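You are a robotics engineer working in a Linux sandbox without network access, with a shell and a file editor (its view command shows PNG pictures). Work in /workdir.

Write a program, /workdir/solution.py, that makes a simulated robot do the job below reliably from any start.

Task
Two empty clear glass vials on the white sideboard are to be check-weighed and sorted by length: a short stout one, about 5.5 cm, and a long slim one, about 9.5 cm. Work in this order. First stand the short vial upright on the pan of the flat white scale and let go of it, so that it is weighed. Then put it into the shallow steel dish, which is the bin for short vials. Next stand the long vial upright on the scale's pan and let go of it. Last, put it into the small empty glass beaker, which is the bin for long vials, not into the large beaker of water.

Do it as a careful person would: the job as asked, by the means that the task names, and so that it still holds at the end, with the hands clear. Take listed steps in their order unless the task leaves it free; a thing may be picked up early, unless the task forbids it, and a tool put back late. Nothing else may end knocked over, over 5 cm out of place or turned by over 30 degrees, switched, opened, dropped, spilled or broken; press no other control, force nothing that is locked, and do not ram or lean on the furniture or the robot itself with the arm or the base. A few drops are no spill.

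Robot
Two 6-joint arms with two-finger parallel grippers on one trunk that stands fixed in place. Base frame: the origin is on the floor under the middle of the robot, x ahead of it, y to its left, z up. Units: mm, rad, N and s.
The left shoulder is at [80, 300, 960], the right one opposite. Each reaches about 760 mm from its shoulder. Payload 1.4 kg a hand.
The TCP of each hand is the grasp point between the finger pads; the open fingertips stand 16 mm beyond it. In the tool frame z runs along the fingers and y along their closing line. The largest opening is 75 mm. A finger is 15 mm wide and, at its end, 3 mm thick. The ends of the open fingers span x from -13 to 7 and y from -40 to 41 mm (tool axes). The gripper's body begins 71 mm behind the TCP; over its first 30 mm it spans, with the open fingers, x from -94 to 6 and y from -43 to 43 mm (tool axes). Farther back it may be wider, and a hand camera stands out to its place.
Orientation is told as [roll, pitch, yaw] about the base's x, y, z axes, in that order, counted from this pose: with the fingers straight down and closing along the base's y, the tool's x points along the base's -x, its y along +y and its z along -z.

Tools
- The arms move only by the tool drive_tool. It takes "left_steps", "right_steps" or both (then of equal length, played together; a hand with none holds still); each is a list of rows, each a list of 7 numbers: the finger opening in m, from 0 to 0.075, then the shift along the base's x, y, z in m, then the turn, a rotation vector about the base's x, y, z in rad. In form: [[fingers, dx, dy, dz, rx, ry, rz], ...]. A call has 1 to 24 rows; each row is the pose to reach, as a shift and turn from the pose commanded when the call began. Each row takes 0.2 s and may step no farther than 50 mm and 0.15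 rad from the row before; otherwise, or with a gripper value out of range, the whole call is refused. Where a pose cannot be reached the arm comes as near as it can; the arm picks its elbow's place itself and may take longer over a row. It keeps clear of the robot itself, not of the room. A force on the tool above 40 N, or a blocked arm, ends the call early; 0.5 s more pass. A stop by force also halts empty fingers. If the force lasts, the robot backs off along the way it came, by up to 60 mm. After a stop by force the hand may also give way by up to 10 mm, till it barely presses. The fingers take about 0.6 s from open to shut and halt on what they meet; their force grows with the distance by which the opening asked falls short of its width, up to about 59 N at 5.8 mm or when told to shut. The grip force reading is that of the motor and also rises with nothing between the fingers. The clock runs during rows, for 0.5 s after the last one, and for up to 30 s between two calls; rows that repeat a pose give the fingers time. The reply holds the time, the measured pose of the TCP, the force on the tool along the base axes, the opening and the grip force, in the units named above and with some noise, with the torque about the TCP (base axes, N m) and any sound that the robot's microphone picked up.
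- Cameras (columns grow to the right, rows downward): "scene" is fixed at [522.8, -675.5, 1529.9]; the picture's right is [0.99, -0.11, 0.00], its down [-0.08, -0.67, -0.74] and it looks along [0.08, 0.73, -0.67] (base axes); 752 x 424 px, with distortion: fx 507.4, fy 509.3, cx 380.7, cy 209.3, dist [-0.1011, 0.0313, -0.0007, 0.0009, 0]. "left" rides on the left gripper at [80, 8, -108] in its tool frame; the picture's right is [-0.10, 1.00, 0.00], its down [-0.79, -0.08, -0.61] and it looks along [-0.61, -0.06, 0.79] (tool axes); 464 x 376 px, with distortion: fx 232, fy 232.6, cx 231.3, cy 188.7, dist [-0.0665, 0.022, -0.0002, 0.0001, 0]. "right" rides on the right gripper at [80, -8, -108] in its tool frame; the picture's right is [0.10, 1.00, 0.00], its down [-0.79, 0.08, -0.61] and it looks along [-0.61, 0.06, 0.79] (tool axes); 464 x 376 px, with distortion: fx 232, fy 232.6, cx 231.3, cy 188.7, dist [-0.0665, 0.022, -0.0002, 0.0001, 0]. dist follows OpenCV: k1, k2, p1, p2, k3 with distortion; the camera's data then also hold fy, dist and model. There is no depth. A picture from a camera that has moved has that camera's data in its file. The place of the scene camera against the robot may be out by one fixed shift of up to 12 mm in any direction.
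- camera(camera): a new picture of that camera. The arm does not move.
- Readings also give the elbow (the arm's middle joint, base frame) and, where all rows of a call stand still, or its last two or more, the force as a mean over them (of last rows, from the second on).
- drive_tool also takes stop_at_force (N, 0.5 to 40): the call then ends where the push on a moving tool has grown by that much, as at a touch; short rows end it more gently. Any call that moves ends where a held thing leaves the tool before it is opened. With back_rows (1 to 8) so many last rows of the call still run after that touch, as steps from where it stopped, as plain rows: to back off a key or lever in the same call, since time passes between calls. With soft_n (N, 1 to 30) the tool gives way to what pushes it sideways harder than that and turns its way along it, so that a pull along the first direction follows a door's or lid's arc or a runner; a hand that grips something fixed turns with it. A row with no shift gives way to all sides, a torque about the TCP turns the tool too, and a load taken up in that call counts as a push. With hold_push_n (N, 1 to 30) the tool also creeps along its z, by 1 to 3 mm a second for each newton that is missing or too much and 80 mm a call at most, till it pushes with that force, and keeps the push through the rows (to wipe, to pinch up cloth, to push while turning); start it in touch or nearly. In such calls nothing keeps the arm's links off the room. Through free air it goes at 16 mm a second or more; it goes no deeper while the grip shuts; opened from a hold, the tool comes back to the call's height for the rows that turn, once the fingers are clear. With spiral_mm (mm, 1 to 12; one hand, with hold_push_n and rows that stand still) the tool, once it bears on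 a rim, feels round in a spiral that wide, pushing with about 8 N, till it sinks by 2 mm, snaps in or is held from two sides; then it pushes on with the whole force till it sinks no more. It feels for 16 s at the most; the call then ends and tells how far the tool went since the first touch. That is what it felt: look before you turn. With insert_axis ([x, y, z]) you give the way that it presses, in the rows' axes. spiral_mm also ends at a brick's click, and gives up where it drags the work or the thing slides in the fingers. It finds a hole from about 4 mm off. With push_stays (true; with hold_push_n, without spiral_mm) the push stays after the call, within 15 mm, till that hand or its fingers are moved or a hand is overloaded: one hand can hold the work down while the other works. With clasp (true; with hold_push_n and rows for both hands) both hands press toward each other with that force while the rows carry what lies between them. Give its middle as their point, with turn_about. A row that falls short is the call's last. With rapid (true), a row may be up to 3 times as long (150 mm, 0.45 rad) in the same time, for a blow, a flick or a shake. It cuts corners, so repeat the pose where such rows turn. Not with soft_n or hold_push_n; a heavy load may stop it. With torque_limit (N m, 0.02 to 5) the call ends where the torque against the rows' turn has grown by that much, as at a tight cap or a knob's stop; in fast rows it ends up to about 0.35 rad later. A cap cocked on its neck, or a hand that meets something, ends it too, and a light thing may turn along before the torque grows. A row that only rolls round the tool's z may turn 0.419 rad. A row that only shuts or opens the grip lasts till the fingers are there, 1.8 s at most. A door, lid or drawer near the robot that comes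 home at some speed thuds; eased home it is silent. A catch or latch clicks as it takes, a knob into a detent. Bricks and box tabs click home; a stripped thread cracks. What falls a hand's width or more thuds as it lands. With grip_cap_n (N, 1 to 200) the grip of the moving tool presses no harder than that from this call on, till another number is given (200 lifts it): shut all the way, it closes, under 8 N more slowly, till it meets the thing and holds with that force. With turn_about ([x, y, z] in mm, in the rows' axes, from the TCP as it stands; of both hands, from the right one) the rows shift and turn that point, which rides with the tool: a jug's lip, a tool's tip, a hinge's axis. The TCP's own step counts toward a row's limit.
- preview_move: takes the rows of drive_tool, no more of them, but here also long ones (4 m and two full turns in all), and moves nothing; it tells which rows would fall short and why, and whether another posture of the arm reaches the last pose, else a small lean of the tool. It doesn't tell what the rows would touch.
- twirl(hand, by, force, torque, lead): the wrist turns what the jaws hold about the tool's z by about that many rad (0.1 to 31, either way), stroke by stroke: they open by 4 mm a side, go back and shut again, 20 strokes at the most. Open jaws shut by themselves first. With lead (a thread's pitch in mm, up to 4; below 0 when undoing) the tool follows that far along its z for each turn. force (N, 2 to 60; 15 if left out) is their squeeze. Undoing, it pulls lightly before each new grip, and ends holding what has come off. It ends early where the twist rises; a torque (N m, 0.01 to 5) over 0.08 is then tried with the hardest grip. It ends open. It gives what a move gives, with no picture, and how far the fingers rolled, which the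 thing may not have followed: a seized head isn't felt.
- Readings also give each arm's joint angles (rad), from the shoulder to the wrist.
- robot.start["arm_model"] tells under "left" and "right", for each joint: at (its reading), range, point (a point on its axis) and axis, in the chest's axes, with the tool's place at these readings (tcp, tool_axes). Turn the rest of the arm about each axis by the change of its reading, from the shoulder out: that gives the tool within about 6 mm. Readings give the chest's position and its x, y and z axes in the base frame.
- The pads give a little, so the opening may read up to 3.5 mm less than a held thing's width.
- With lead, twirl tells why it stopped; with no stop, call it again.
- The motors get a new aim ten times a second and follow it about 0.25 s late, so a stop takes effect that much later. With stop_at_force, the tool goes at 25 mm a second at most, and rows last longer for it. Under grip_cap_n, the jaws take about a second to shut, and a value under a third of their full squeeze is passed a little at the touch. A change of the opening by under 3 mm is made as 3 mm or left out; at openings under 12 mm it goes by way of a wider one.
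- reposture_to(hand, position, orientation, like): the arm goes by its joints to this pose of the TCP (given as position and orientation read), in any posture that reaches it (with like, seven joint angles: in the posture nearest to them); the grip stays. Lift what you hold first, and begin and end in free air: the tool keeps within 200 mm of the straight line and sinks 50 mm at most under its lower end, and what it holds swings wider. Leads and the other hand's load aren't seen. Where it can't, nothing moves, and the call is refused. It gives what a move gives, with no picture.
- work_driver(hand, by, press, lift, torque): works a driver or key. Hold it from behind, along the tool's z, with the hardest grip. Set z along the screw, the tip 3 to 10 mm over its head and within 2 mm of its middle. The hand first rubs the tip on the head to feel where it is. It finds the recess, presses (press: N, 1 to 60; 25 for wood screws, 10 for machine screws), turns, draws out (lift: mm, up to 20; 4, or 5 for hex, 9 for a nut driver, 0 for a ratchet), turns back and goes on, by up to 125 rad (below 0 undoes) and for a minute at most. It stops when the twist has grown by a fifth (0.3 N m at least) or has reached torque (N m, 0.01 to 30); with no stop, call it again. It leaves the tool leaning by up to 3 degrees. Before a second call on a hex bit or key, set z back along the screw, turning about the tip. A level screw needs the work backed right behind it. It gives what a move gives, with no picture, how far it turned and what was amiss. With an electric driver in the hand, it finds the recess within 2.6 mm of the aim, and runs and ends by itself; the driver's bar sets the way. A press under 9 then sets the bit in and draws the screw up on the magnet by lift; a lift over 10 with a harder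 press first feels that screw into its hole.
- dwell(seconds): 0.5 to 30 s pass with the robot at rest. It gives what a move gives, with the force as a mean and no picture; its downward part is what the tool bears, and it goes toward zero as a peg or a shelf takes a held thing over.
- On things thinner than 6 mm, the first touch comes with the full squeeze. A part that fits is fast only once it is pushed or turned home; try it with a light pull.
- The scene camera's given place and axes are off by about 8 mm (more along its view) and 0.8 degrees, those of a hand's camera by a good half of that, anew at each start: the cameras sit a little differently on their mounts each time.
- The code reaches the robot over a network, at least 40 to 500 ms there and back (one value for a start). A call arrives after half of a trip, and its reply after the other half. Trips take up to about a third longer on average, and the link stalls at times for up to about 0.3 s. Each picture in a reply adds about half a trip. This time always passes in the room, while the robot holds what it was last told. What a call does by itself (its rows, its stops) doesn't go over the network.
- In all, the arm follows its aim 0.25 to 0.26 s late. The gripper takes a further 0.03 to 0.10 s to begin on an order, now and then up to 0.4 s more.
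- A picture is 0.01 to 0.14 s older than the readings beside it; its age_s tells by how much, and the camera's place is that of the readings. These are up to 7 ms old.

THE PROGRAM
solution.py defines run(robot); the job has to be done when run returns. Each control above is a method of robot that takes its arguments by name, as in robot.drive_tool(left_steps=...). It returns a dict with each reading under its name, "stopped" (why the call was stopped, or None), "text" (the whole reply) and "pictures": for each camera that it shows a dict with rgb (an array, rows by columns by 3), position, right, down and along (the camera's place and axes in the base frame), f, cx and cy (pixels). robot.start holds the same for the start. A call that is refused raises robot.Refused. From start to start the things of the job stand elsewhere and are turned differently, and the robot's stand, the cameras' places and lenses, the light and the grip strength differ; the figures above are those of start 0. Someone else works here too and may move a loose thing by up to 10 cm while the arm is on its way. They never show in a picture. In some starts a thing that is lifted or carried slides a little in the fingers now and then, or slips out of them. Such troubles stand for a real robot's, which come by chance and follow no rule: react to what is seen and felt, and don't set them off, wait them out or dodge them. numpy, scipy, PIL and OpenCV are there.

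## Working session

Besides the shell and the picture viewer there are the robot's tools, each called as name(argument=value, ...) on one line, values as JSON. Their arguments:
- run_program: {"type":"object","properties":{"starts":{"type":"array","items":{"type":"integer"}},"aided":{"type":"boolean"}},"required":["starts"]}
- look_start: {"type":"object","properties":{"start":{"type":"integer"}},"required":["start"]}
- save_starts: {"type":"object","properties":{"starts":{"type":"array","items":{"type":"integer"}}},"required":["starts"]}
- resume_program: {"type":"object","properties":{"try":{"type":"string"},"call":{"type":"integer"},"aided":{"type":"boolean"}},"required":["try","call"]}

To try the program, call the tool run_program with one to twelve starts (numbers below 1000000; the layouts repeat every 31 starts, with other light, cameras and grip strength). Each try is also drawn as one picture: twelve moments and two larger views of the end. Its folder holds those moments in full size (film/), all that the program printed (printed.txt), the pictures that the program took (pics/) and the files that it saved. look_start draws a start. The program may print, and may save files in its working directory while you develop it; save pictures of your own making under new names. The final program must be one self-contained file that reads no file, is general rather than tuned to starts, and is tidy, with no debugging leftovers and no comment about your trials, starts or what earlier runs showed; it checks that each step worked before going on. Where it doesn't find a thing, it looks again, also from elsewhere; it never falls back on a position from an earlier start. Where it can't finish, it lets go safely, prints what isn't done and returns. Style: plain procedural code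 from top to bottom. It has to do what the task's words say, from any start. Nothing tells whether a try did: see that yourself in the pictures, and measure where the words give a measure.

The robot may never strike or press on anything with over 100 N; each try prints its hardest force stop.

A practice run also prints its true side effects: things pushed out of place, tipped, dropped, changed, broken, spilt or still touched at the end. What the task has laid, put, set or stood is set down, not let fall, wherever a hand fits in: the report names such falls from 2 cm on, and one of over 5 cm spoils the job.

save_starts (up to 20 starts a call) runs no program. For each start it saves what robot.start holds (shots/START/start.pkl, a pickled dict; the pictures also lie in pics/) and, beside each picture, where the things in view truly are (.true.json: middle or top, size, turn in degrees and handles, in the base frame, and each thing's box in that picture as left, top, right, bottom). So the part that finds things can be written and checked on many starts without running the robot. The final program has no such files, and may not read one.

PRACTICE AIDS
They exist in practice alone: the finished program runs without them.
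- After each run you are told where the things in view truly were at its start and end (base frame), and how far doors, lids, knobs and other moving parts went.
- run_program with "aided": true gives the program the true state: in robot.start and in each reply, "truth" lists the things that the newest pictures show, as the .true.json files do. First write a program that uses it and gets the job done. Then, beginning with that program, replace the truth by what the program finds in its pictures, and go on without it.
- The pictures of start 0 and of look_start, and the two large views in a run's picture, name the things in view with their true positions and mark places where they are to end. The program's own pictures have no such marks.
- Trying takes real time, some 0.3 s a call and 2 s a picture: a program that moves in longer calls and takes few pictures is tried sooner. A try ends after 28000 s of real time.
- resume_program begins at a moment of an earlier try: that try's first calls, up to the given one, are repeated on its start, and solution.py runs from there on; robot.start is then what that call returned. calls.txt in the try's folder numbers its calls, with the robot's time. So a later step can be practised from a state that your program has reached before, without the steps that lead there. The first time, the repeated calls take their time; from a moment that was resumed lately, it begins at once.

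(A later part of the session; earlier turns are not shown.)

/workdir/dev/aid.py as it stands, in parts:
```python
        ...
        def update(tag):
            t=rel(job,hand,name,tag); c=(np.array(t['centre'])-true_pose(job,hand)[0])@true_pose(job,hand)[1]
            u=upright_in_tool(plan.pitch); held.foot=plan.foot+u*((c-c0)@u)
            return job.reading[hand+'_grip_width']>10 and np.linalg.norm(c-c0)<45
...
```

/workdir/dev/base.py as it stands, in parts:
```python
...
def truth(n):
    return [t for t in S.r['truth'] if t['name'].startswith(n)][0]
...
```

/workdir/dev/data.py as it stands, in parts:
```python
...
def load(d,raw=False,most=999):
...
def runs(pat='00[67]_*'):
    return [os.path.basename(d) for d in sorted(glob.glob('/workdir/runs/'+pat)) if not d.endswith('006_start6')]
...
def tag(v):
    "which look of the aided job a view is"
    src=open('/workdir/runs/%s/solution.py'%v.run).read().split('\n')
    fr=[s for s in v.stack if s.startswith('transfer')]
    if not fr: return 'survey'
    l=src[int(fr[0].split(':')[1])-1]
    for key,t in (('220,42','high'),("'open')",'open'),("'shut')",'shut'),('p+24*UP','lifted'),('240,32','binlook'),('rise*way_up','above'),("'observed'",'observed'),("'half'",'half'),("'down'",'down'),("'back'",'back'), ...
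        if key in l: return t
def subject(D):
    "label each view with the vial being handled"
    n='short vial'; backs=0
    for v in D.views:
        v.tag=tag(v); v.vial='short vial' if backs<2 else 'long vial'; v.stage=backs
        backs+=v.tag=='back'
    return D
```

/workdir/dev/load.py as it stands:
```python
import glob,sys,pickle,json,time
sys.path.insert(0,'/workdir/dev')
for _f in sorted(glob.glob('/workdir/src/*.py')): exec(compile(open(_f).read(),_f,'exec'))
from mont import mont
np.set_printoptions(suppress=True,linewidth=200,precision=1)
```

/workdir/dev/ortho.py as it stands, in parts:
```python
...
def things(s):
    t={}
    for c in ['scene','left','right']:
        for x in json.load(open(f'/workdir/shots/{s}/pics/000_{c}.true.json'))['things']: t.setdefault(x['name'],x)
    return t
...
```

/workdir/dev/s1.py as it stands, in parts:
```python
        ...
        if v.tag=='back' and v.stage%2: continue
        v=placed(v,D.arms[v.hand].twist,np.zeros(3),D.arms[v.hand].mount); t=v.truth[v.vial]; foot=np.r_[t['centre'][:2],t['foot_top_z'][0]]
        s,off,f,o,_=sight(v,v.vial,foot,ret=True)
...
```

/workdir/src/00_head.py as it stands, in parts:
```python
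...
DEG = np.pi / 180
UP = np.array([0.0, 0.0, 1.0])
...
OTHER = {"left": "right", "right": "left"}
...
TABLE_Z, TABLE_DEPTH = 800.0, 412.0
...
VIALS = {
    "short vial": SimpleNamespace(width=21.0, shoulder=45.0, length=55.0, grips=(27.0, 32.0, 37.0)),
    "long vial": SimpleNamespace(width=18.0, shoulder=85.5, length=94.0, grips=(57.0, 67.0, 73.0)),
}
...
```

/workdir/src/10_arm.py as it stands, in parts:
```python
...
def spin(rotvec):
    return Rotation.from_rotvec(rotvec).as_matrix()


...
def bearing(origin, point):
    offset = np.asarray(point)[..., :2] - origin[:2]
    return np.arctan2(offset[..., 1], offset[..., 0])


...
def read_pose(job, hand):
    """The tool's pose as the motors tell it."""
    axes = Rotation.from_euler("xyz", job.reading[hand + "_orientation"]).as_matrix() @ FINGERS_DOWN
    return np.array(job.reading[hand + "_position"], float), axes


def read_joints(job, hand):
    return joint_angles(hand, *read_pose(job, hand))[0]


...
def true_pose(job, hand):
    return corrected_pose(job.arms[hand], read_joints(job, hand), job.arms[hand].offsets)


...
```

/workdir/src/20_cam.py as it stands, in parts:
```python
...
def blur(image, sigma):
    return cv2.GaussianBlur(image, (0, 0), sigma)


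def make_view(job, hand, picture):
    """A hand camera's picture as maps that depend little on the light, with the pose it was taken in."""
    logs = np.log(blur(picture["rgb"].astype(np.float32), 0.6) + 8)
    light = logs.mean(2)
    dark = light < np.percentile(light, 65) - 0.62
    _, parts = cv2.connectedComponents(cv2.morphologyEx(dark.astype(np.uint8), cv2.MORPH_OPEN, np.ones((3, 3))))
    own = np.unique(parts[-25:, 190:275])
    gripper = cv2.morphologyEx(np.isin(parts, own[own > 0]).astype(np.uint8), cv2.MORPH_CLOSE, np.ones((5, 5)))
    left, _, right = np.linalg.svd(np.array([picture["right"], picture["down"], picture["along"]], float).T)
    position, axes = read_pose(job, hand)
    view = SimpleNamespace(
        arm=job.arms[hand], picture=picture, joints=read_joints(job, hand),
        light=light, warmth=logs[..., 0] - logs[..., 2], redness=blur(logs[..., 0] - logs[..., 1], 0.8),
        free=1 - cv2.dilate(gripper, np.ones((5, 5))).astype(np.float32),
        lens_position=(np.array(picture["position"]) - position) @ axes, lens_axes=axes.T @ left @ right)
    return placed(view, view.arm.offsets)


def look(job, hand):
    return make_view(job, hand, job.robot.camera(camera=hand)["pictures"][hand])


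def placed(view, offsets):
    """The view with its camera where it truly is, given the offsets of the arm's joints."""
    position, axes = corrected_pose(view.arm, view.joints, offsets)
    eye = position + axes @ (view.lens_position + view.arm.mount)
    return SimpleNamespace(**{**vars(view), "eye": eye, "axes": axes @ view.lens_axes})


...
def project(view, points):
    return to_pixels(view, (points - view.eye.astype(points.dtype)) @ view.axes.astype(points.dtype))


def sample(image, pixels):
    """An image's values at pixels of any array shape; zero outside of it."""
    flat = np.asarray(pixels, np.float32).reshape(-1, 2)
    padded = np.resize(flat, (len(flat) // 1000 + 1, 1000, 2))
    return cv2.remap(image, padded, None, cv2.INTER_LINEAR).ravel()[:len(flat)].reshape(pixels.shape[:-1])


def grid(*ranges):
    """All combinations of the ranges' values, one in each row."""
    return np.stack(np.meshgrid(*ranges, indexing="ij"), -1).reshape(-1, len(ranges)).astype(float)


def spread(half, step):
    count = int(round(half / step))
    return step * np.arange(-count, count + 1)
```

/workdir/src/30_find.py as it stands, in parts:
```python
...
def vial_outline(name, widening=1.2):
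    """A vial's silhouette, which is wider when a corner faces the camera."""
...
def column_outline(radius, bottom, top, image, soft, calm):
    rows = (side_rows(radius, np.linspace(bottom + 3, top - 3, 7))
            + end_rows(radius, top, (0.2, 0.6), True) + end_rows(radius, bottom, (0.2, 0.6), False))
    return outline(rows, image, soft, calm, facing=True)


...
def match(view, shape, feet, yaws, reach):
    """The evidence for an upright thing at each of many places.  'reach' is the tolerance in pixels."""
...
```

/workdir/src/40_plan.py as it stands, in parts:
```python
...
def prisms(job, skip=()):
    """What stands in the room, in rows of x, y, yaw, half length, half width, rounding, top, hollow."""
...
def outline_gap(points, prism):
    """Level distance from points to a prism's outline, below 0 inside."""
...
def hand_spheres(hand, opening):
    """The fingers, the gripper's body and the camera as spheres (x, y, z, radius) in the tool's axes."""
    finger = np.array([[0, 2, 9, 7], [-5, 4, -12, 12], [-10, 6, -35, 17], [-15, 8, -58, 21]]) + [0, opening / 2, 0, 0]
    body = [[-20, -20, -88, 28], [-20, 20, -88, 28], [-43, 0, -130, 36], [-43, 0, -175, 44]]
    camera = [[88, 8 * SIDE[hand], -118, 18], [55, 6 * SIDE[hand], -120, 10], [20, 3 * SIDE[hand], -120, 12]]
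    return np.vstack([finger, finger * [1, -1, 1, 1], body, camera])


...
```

View /tmp/m.png

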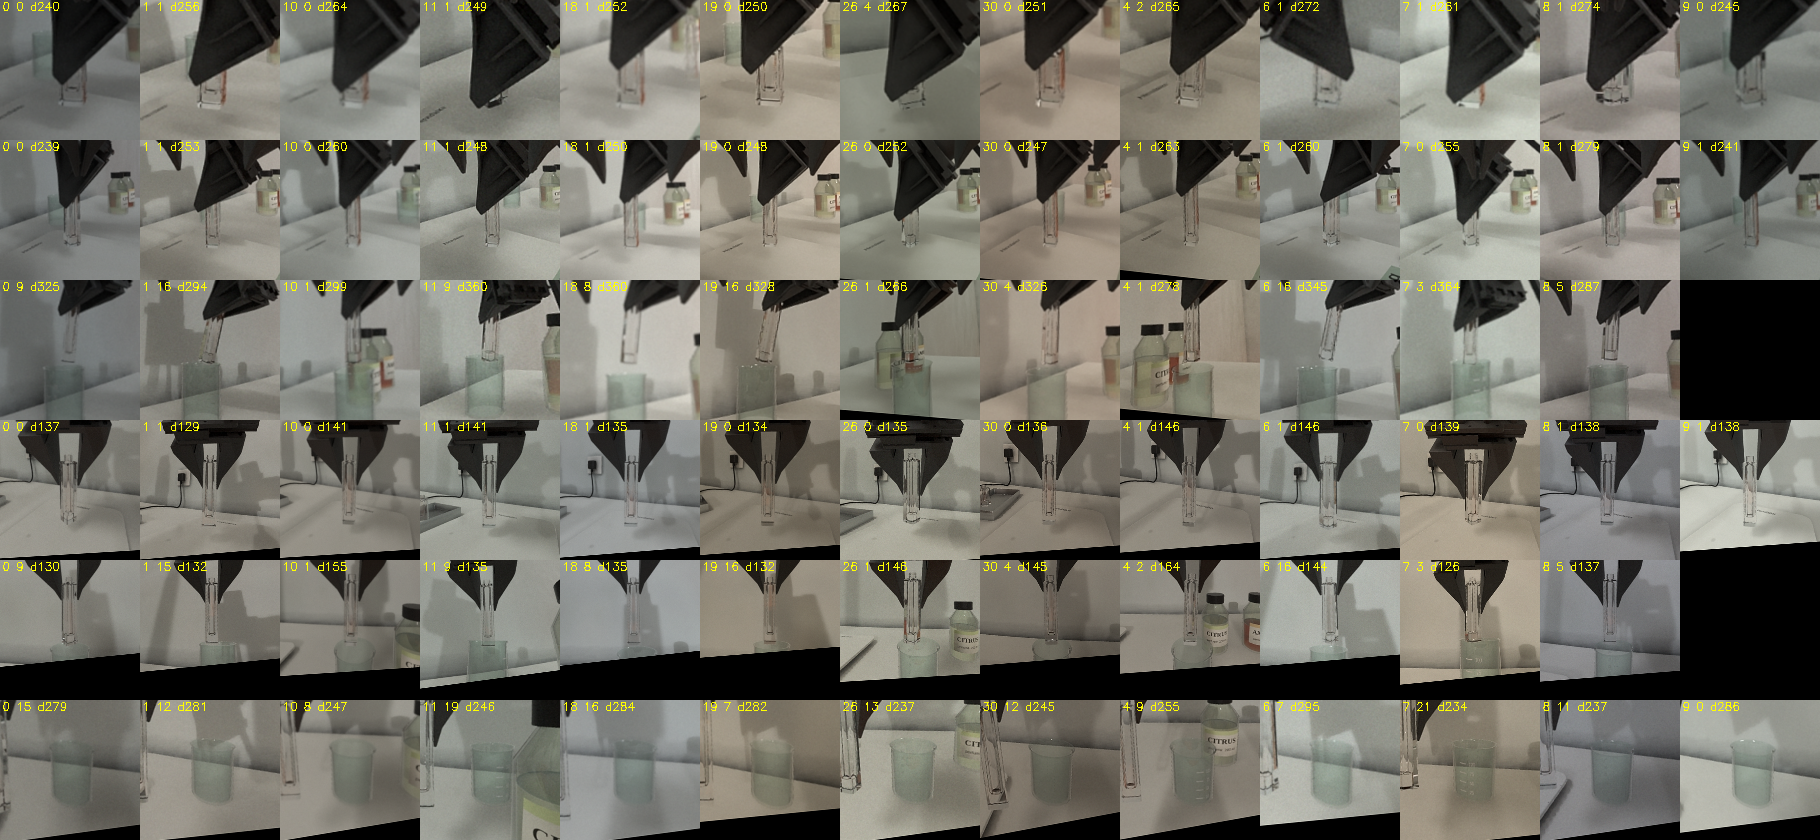

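```bash
cd /workdir && cat > /tmp/c3.py <<'E'
exec(open('/workdir/dev/data.py').read())
import itertools
def addmaps(v):
    fine=v.light-blur(v.light,1.5)
    v.smooth=-blur(abs(fine),1.0)
    # two-way texture: smaller eigenvalue of the structure tensor
    gx,gy=cv2.Sobel(v.light,cv2.CV_32F,1,0)/8,cv2.Sobel(v.light,cv2.CV_32F,0,1)/8
    a,b,c=blur(gx*gx,1.2),blur(gx*gy,1.2),blur(gy*gy,1.2)
    v.plain=-np.sqrt(np.maximum((a+c)/2-np.sqrt(((a-c)/2)**2+b*b),0))
    v.green=-v.redness
def maps(V,shape,xs,ys,reach):
    feet=grid(xs,ys,[TABLE_Z]); return np.array([np.array(match(v,shape,feet,0.,reach)).reshape(2,len(xs),len(ys)) for v in V])
R={}
for d in runs():
    D=load(d,False,4); job=pickle.load(open('/tmp/cal_%s.pkl'%d,'rb')); job.floors={}; V=D.views
    for v in V: addmaps(v)
    s=np.array(V[0].truth['scale']['centre'][:2])
    for n in('dish','beaker'): t=V[3].truth[n]; job.things[n]=np.r_[t['centre'][:2],t['yaw']*DEG]
    job.things.update({'bottle 1':np.r_[s+[50,-320],0],'bottle 2':np.r_[s+[50,-420],0],'cleaner':np.r_[s+[20,470],0]})
    xs=job.front+np.arange(0,400,4); ys=np.arange(-620,620,4); feet=grid(xs,ys,[TABLE_Z])
    barred=np.any([outline_gap(feet,p)<5 for p in prisms(job)[2:]],0).reshape(len(xs),len(ys))
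    for n in VIALS:
        vial=VIALS[n]; M={'light':maps(V,vial_outline(n),xs,ys,1.3)}
        for im,soft in(('smooth',0.025),('plain',0.012),('green',0.03)):
            M[im]=maps(V,column_outline(vial.width*.55,2,vial.length-3,im,soft,0.5),xs,ys,2.6)
        dist=lambda m:np.hypot(*(feet[:,:2]-V[3].truth[m]['centre'][:2]).T).reshape(barred.shape)
        R[d,n]=dict(M={k:np.float16(m) for k,m in M.items()},barred=barred,dist=dist(n),other=dist([m for m in VIALS if m!=n][0]),xs=xs-s[0],ys=ys-s[1])
pickle.dump(R,open('/tmp/R.pkl','wb'))
E
time python3 /tmp/c3.py
cat > /tmp/c4.py <<'E'
import pickle,numpy as np,cv2
R=pickle.load(open('/tmp/R.pkl','rb'))
def tot(r,w,k=0.3):
    c=sum(x*np.float32(r['M'][m][:,0]) for m,x in w.items())/sum(w.values()); seen=np.float32(r['M']['light'][:,1]).sum(0)
    c=sum((a+cv2.dilate(a,np.ones((3,3))))/2 for a in c)
    return np.where(r['barred'],-1,c/((1-k)*seen+k*4))
for w in ({'light':1},{'smooth':1},{'plain':1},{'green':1},{'light':1,'smooth':1},{'light':1,'plain':1},{'light':1,'plain':1,'green':1},{'light':2,'smooth':1,'plain':1,'green':1}):
    print(w)
    for n in('short vial','long vial'):
        out=[]
        for (d,m),r in R.items():
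            if m!=n: continue
            t=tot(r,w); f=np.where((r['dist']>30)&(r['other']>25),t,-1); o=t[r['other']<=25].max()
            out.append('%2.0f/%2.0f/%2.0f'%(100*t[r['dist']<12].max(),100*f.max(),100*o))
        print('  ',n[0],*out)
E
python3 /tmp/c4.py
```

```text
{'light': 1}
   s 46/27/18 37/31/27 51/37/19 46/36/15 38/28/26 59/33/18 37/37/ 7 57/26/18 39/29/16 48/31/28 52/27/16 19/32/22 48/33/20
   l 40/22/ 5 59/24/ 2 44/21/14 36/24/12 54/28/15 47/19/ 9 41/23/20 38/20/ 5 40/23/ 8 60/26/ 2 39/23/16 43/24/ 9 21/24/ 6
{'smooth': 1}
   s 43/51/19 36/49/37 22/45/13 41/44/26 21/47/31 41/46/24 37/52/10 44/50/31 50/43/35 28/50/27 36/47/13 14/43/29 39/43/27
   l 21/61/16 43/65/11 19/59/19 39/56/18 29/60/ 6 44/62/23 17/63/11 40/57/23 48/57/16 35/59/16 29/60/17 45/58/16 26/55/18
{'plain': 1}
   s 52/56/15 56/56/32 34/52/16 46/50/22 43/54/26 51/51/22 63/61/11 56/55/24 58/53/28 44/61/27 55/49/18 32/52/27 55/53/28
   l 35/34/18 52/32/17 38/26/19 42/29/16 39/25/14 48/31/24 24/36/24 42/28/25 53/32/23 49/31/16 26/36/33 45/33/23 31/28/21
{'green': 1}
   s 33/32/31 40/38/37 23/31/34 22/34/33 34/32/34 46/33/34 39/31/38 38/34/33 47/31/38 37/35/22 34/29/26 44/32/30 26/33/23
   l 38/20/21 47/18/19 47/22/14 43/22/14 47/21/21 51/22/26 48/19/25 45/20/21 53/17/30 28/18/20 39/20/22 46/21/27 23/21/17
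{'light': 1, 'smooth': 1}
   s 42/35/17 35/35/28 34/36/15 41/29/18 29/36/27 48/32/18 36/34/-2 48/34/15 42/26/22 37/35/26 42/29/ 7 14/31/20 40/31/16
   l 29/32/ 7 50/38/ 3 28/37/13 33/31/12 41/35/ 6 44/33/13 27/32/12 36/32/12 41/34/ 8 47/32/ 6 30/35/15 43/35/ 8 21/33/ 8
{'light': 1, 'plain': 1}
   s 49/38/15 46/39/26 42/40/14 45/31/14 40/38/24 54/35/17 48/38/-0 56/38/13 47/33/18 45/41/26 51/33/ 9 20/36/17 49/36/17
   l 37/20/ 9 54/21/ 8 39/20/16 38/17/12 44/18/14 46/18/15 31/22/21 39/19/13 46/21/11 54/19/ 6 29/23/23 44/22/11 24/20/13
{'light': 1, 'plain': 1, 'green': 1}
   s 42/24/18 43/24/29 35/26/19 36/19/18 37/24/26 51/23/20 44/25/10 48/26/15 46/26/22 40/27/24 44/20/11 27/22/20 41/20/18
   l 37/11/12 50/12/11 40/12/14 39/11/ 7 43/13/16 46/14/15 36/12/20 40/14/13 46/15/16 45/13/ 7 30/13/21 44/12/13 21/10/12
{'light': 2, 'smooth': 1, 'plain': 1, 'green': 1}
   s 42/28/17 40/28/28 34/30/17 37/23/16 34/29/27 50/26/19 40/28/ 3 48/29/15 44/25/22 38/30/25 43/23/ 8 21/25/20 40/24/17
   l 34/20/10 49/22/ 6 35/22/13 36/17/ 9 42/19/12 45/21/14 33/20/16 38/21/12 44/22/12 46/18/ 5 30/21/18 44/21/10 21/18/10
real	0m33.861s
user	1m2.958s
sys	0m3.150s
```

```bash
cd /workdir && python3 - <<'E'
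import re
p='src/20_cam.py'; s=open(p).read()
a=s.index('def make_view'); b=s.index('def look(')
s=s[:a]+'''def texture(light):
    """How much an image varies in the direction in which it varies least: high for clutter, low for edges."""
    down, across = np.gradient(light)
    xx, xy, yy = (blur(product, 1.2) for product in (across * across, across * down, down * down))
    return np.sqrt(np.maximum((xx + yy) / 2 - np.hypot((xx - yy) / 2, xy), 0))


def free_of_hands(job, view):
    """A map that is 1 wherever neither of the dark grippers hides the room."""
    dark = view.light < np.percentile(view.light, 65) - 0.62
    _, parts = cv2.connectedComponents(cv2.morphologyEx(dark.astype(np.uint8), cv2.MORPH_OPEN, np.ones((3, 3))))
    other = OTHER[view.arm.hand]
    position, axes = true_pose(job, other)
    marks = project(view, position + hand_spheres(other, job.reading[other + "_grip_width"])[:, :3] @ axes.T)
    labels = np.r_[parts[-25:, 190:275].ravel(), sample(np.float32(parts), marks.round())]
    hands = cv2.morphologyEx(np.isin(parts, labels[labels > 0]).astype(np.uint8), cv2.MORPH_CLOSE, np.ones((5, 5)))
    return 1 - cv2.dilate(hands, np.ones((5, 5))).astype(np.float32)


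def make_view(job, hand, picture):
    """A hand camera's picture as maps that depend little on the light, with the pose it was taken in."""
    logs = np.log(blur(picture["rgb"].astype(np.float32), 0.6) + 8)
    light, redness = logs.mean(2), blur(logs[..., 0] - logs[..., 1], 0.8)
    left, _, right = np.linalg.svd(np.array([picture["right"], picture["down"], picture["along"]], float).T)
    position, axes = read_pose(job, hand)
    view = placed(SimpleNamespace(
        arm=job.arms[hand], picture=picture, joints=read_joints(job, hand), light=light, plainness=-texture(light),
        redness=redness, greenness=-redness, warmth=logs[..., 0] - logs[..., 2],
        lens_position=(np.array(picture["position"]) - position) @ axes, lens_axes=axes.T @ left @ right),
        job.arms[hand].offsets)
    view.free = free_of_hands(job, view)
    return view


'''+s[b:]
open(p,'w').write(s)
E
cat > /tmp/c5.py <<'E'
exec(open('/workdir/dev/data.py').read())
R=[]
for d in runs():
    D=subject(load(d))
    for v in D.views:
        if v.tag not in('high','standoff','open','back') or v.truth[v.vial]['tilt']>3 or (v.tag=='back' and v.stage%2): continue
        n=v.vial; t=v.truth[n]; vial=VIALS[n]; foot=np.r_[t['centre'][:2],t['foot_top_z'][0]]
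        dist=np.linalg.norm(foot+vial.length/2*UP-v.eye); px=232/dist
        b=bearing(v.eye,foot)
        if v.tag=='high': o=grid(spread(100,2),spread(100,2),[0]); shape=(101,101)
        else: o=grid([0],spread(50,1),spread(6,1.5)); shape=(101,9)
        feet=foot+o@spin(b*UP).T; M={}
        def mm(shape_,reach):
            if v.tag=='high': return match(v,shape_,feet,0.,reach)[0]
            return match(v,shape_,feet,0.,reach)[0]
        M['light']=np.max([mm(vial_outline(n,w),1.4*px) for w in(1.02,1.2,1.38)],0)
        for im,soft in(('plainness',0.012),('greenness',0.03)):
            M[im]=mm(column_outline(vial.width*.55,2,vial.length-3,im,soft,0.5),4.5*px)
        R.append(dict(run=d,tag=v.tag,stage=v.stage,k=v.k,o=o,M=M,hand=v.hand))
pickle.dump(R,open('/tmp/R2.pkl','wb'))
E
time python3 /tmp/c5.py
cat > /tmp/c6.py <<'E'
import pickle,numpy as np
np.set_printoptions(suppress=True,linewidth=200,precision=1)
R=pickle.load(open('/tmp/R2.pkl','rb'))
for w in ({'light':1},{'plainness':1},{'greenness':1},{'light':1,'plainness':1,'greenness':1},{'light':2,'plainness':1,'greenness':1}):
  print(w)
  for tags in(('high',),('standoff','back'),('open',)):
    for long in(0,1):
        T=[];F=[];E=[]
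        for r in R:
            if r['tag'] not in tags or r['stage']//2!=long: continue
            s=sum(x*r['M'][m] for m,x in w.items())/sum(w.values()); d=np.hypot(*r['o'][:,:2].T)
            near=np.where(d<14,s,-9); T.append(near.max()); F.append(s[d>28].max()); E.append(r['o'][near.argmax()])
        T,F,E=map(np.array,(T,F,E))
        print('  %-9s%s n%d true'%(tags[0],'SL'[long],len(T)),np.percentile(100*T,[0,10,50]).round(),'false',np.percentile(100*F,[50,90,100]).round(),'lost',(F>T).sum(),'err mean',E.mean(0),'sd',E.std(0),'max',abs(E).max(0))
E
python3 /tmp/c6.py
```

```text
{'light': 1}
  high     S n27 true [32. 44. 51.] false [35. 42. 47.] lost 0 err mean [3.2 0.4 0. ] sd [3.2 2.6 0. ] max [10.  4.  0.]
  high     L n26 true [26. 31. 51.] false [34. 44. 57.] lost 6 err mean [0.9 1.5 0. ] sd [3.6 1.2 0. ] max [12.  4.  0.]
  standoff S n40 true [14. 22. 45.] false [15. 24. 40.] lost 1 err mean [ 0.  -0.4  1.6] sd [0.  4.1 2.3] max [ 0. 13.  6.]
  standoff L n39 true [19. 25. 41.] false [12. 20. 27.] lost 0 err mean [ 0.  -1.1 -0.3] sd [0.  1.9 2.9] max [0. 6. 6.]
  open     S n27 true [29. 35. 50.] false [15. 23. 28.] lost 0 err mean [0.  0.6 0.9] sd [0.  3.2 2.2] max [ 0. 12.  6.]
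  open     L n26 true [26. 30. 54.] false [14. 18. 25.] lost 0 err mean [ 0.  -0.1 -0.6] sd [0.  2.7 2.6] max [ 0. 11.  6.]
{'plainness': 1}
  high     S n27 true [44. 45. 59.] false [34. 47. 62.] lost 1 err mean [3.3 0.  0. ] sd [5.  2.3 0. ] max [12.  4.  0.]
  high     L n26 true [42. 49. 65.] false [28. 40. 45.] lost 0 err mean [6.7 0.8 0. ] sd [3.8 1.4 0. ] max [12.  2.  0.]
  standoff S n40 true [36. 45. 56.] false [13. 19. 32.] lost 0 err mean [ 0.  -0.5 -0.1] sd [0.  3.1 2.7] max [0. 6. 6.]
  standoff L n39 true [35. 39. 60.] false [ 9. 18. 31.] lost 0 err mean [ 0.  -1.3 -1.9] sd [0.  1.7 3.1] max [0. 5. 6.]
  open     S n27 true [30. 46. 56.] false [12. 18. 23.] lost 0 err mean [ 0.   0.  -0.7] sd [0.  3.2 2.5] max [0.  8.  4.5]
  open     L n26 true [42. 45. 61.] false [13. 21. 26.] lost 0 err mean [ 0.  -0.9 -2.2] sd [0.  1.4 3. ] max [0. 4. 6.]
{'greenness': 1}
  high     S n27 true [18. 23. 39.] false [32. 42. 55.] lost 7 err mean [ 2.1 -0.5  0. ] sd [4.8 3.7 0. ] max [12.  6.  0.]
  high     L n26 true [23. 27. 43.] false [22. 30. 39.] lost 0 err mean [0.2 1.5 0. ] sd [2.9 2.3 0. ] max [8. 6. 0.]
  standoff S n40 true [24. 26. 37.] false [ 4. 15. 19.] lost 0 err mean [ 0.  -0.5  0.8] sd [0.  2.1 2.5] max [0. 5. 6.]
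  standoff L n39 true [20. 28. 40.] false [ 4.  8. 14.] lost 0 err mean [ 0.  -1.2  1.4] sd [0.  1.9 3.3] max [0. 7. 6.]
  open     S n27 true [15. 21. 38.] false [ 4. 12. 31.] lost 0 err mean [ 0.  -0.4 -0.2] sd [0.  2.8 3.2] max [0. 7. 6.]
  open     L n26 true [23. 30. 39.] false [ 6. 11. 15.] lost 0 err mean [ 0.  -0.7  0.3] sd [0.  1.8 2.9] max [0.  5.  4.5]
{'light': 1, 'plainness': 1, 'greenness': 1}
  high     S n27 true [33. 37. 47.] false [25. 34. 37.] lost 0 err mean [2.4 0.2 0. ] sd [3.3 2.6 0. ] max [10.  4.  0.]
  high     L n26 true [32. 38. 47.] false [21. 26. 28.] lost 0 err mean [1.1 1.2 0. ] sd [2.7 1.1 0. ] max [10.  2.  0.]
  standoff S n40 true [24. 30. 39.] false [ 5.  8. 13.] lost 0 err mean [ 0.  -0.4  0.8] sd [0.  2.3 2. ] max [0. 5. 6.]
  standoff L n39 true [23. 32. 42.] false [ 4.  8. 15.] lost 0 err mean [ 0.  -1.  -0.5] sd [0.  1.5 2.5] max [0. 4. 6.]
  open     S n27 true [20. 26. 40.] false [ 3.  8. 14.] lost 0 err mean [ 0.  -0.1  0.6] sd [0.  1.9 2.3] max [0.  3.  4.5]
  open     L n26 true [25. 36. 44.] false [ 5. 11. 14.] lost 0 err mean [ 0.  -0.8 -0.6] sd [0.  1.4 2.2] max [0. 4. 6.]
{'light': 2, 'plainness': 1, 'greenness': 1}
  high     S n27 true [34. 38. 48.] false [27. 35. 38.] lost 0 err mean [2.4 0.2 0. ] sd [3.4 2.6 0. ] max [10.  4.  0.]
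  high     L n26 true [28. 37. 46.] false [24. 30. 33.] lost 0 err mean [0.6 1.2 0. ] sd [2.6 1.3 0. ] max [10.  4.  0.]
  standoff S n40 true [19. 27. 37.] false [ 6. 11. 15.] lost 0 err mean [ 0.  -0.2  1.2] sd [0.  2.3 2. ] max [0. 5. 6.]
  standoff L n39 true [23. 29. 43.] false [ 5. 10. 16.] lost 0 err mean [ 0.  -1.  -0.2] sd [0.  1.5 2.5] max [0. 4. 6.]
  open     S n27 true [22. 30. 41.] false [ 5. 11. 14.] lost 0 err mean [ 0.  -0.1  0.7] sd [0.  2.1 2.1] max [0.  5.  4.5]
  open     L n26 true [22. 35. 45.] false [ 7. 12. 14.] lost 0 err mean [ 0.  -0.8 -0.5] sd [0.  1.4 2.2] max [0. 4. 6.]
real	0m18.261s
user	0m18.007s
sys	0m1.300s
```

```bash
cd /workdir && python3 - <<'E'
import json
for t in json.load(open('shots/0/pics/000_scene.true.json')) if isinstance(json.load(open('shots/0/pics/000_scene.true.json')),list) else json.load(open('shots/0/pics/000_scene.true.json')).get('things',[]):
    print({k:v for k,v in t.items() if k!='box'})
E
ls shots/0/pics
```

```text
{'name': 'short glass vial', 'centre': [497.0, 131.0, 827.0], 'size': [21.0, 21.0, 55.0], 'yaw': -144.0, 'tilt': 0, 'foot_top_z': [800.0, 855.0]}
{'name': 'kitchen scale pan', 'top': [648.0, -120.0, 818.0], 'size': [146.0, 140.0], 'yaw': -90.0}
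{'name': 'return dish', 'top': [620.0, 125.0, 804.0], 'size': [134.0, 94.0], 'yaw': -173.0}
{'name': 'slim glass vial', 'centre': [538.0, -237.0, 847.0], 'size': [18.0, 18.0, 94.0], 'yaw': -39.0, 'tilt': 0, 'foot_top_z': [800.0, 894.0]}
{'name': 'small beaker', 'centre': [790.0, -280.0, 836.0], 'size': [58.0, 57.0, 72.0], 'yaw': -175.0, 'tilt': 0, 'foot_top_z': [800.0, 872.0]}
{'name': 'cleaner start button', 'centre': [577.0, 350.0, 839.0], 'handles': [[575.0, 350.0, 839.0]], 'moves': 'slides', 'axis': [1.0, 0.0, 0.0], 'now': -0.0, 'shut_open': [0.0, 2.0]}
{'name': 'kitchen scale tare button', 'centre': [544.0, -175.0, 819.0], 'handles': [[544.0, -175.0, 821.0]], 'moves': 'slides', 'axis': [0.0, 0.0, -1.0], 'now': -0.0, 'shut_open': [0.0, 2.0]}
{'name': 'cleaner lid', 'centre': [646.0, 350.0, 918.0], 'handles': [[570.0, 350.0, 918.0]], 'moves': 'turns', 'axis': [0.0, 1.0, 0.0], 'pivot': [716.0, 350.0, 918.0], 'now': -0.0, 'shut_open': [0.0, 105.0]}
{'name': 'ultrasonic cleaner', 'centre': [650.0, 350.0, 857.0], 'size': [200.0, 144.0, 115.0], 'yaw': -90.0, 'tilt': 0, 'foot_top_z': [800.0, 915.0]}
{'name': 'steel dish', 'centre': [620.0, 125.0, 811.0], 'size': [140.0, 100.0, 22.0], 'yaw': -173.0, 'tilt': 0, 'foot_top_z': [800.0, 822.0]}
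{'name': 'kitchen scale', 'centre': [630.0, -120.0, 809.0], 'size': [170.0, 220.0, 18.0], 'yaw': -90.0, 'tilt': 0, 'foot_top_z': [800.0, 818.0]}
{'name': 'citrus stock bottle', 'centre': [680.0, -440.0, 862.0], 'size': [62.0, 62.0, 125.0], 'yaw': -90.0, 'tilt': 0, 'foot_top_z': [800.0, 925.0]}
{'name': 'stock bottle cap', 'centre': [680.0, -440.0, 918.0], 'size': [40.0, 40.0, 18.0], 'yaw': -90.0, 'tilt': 0, 'foot_top_z': [909.0, 927.0]}
{'name': 'large beaker', 'centre': [600.0, 540.0, 862.0], 'size': [94.0, 92.0, 125.0], 'yaw': -90.0, 'tilt': 0, 'foot_top_z': [800.0, 925.0]}
{'name': 'amber stock bottle', 'centre': [680.0, -540.0, 862.0], 'size': [62.0, 62.0, 125.0], 'yaw': -90.0, 'tilt': 0, 'foot_top_z': [800.0, 925.0]}
{'name': 'stock bottle cap', 'centre': [680.0, -540.0, 918.0], 'size': [40.0, 40.0, 18.0], 'yaw': -90.0, 'tilt': 0, 'foot_top_z': [909.0, 927.0]}
000_left.json
000_left.png
000_left.true.json
000_right.json
000_right.png
000_right.true.json
000_scene.json
000_scene.png
000_scene.true.json
```

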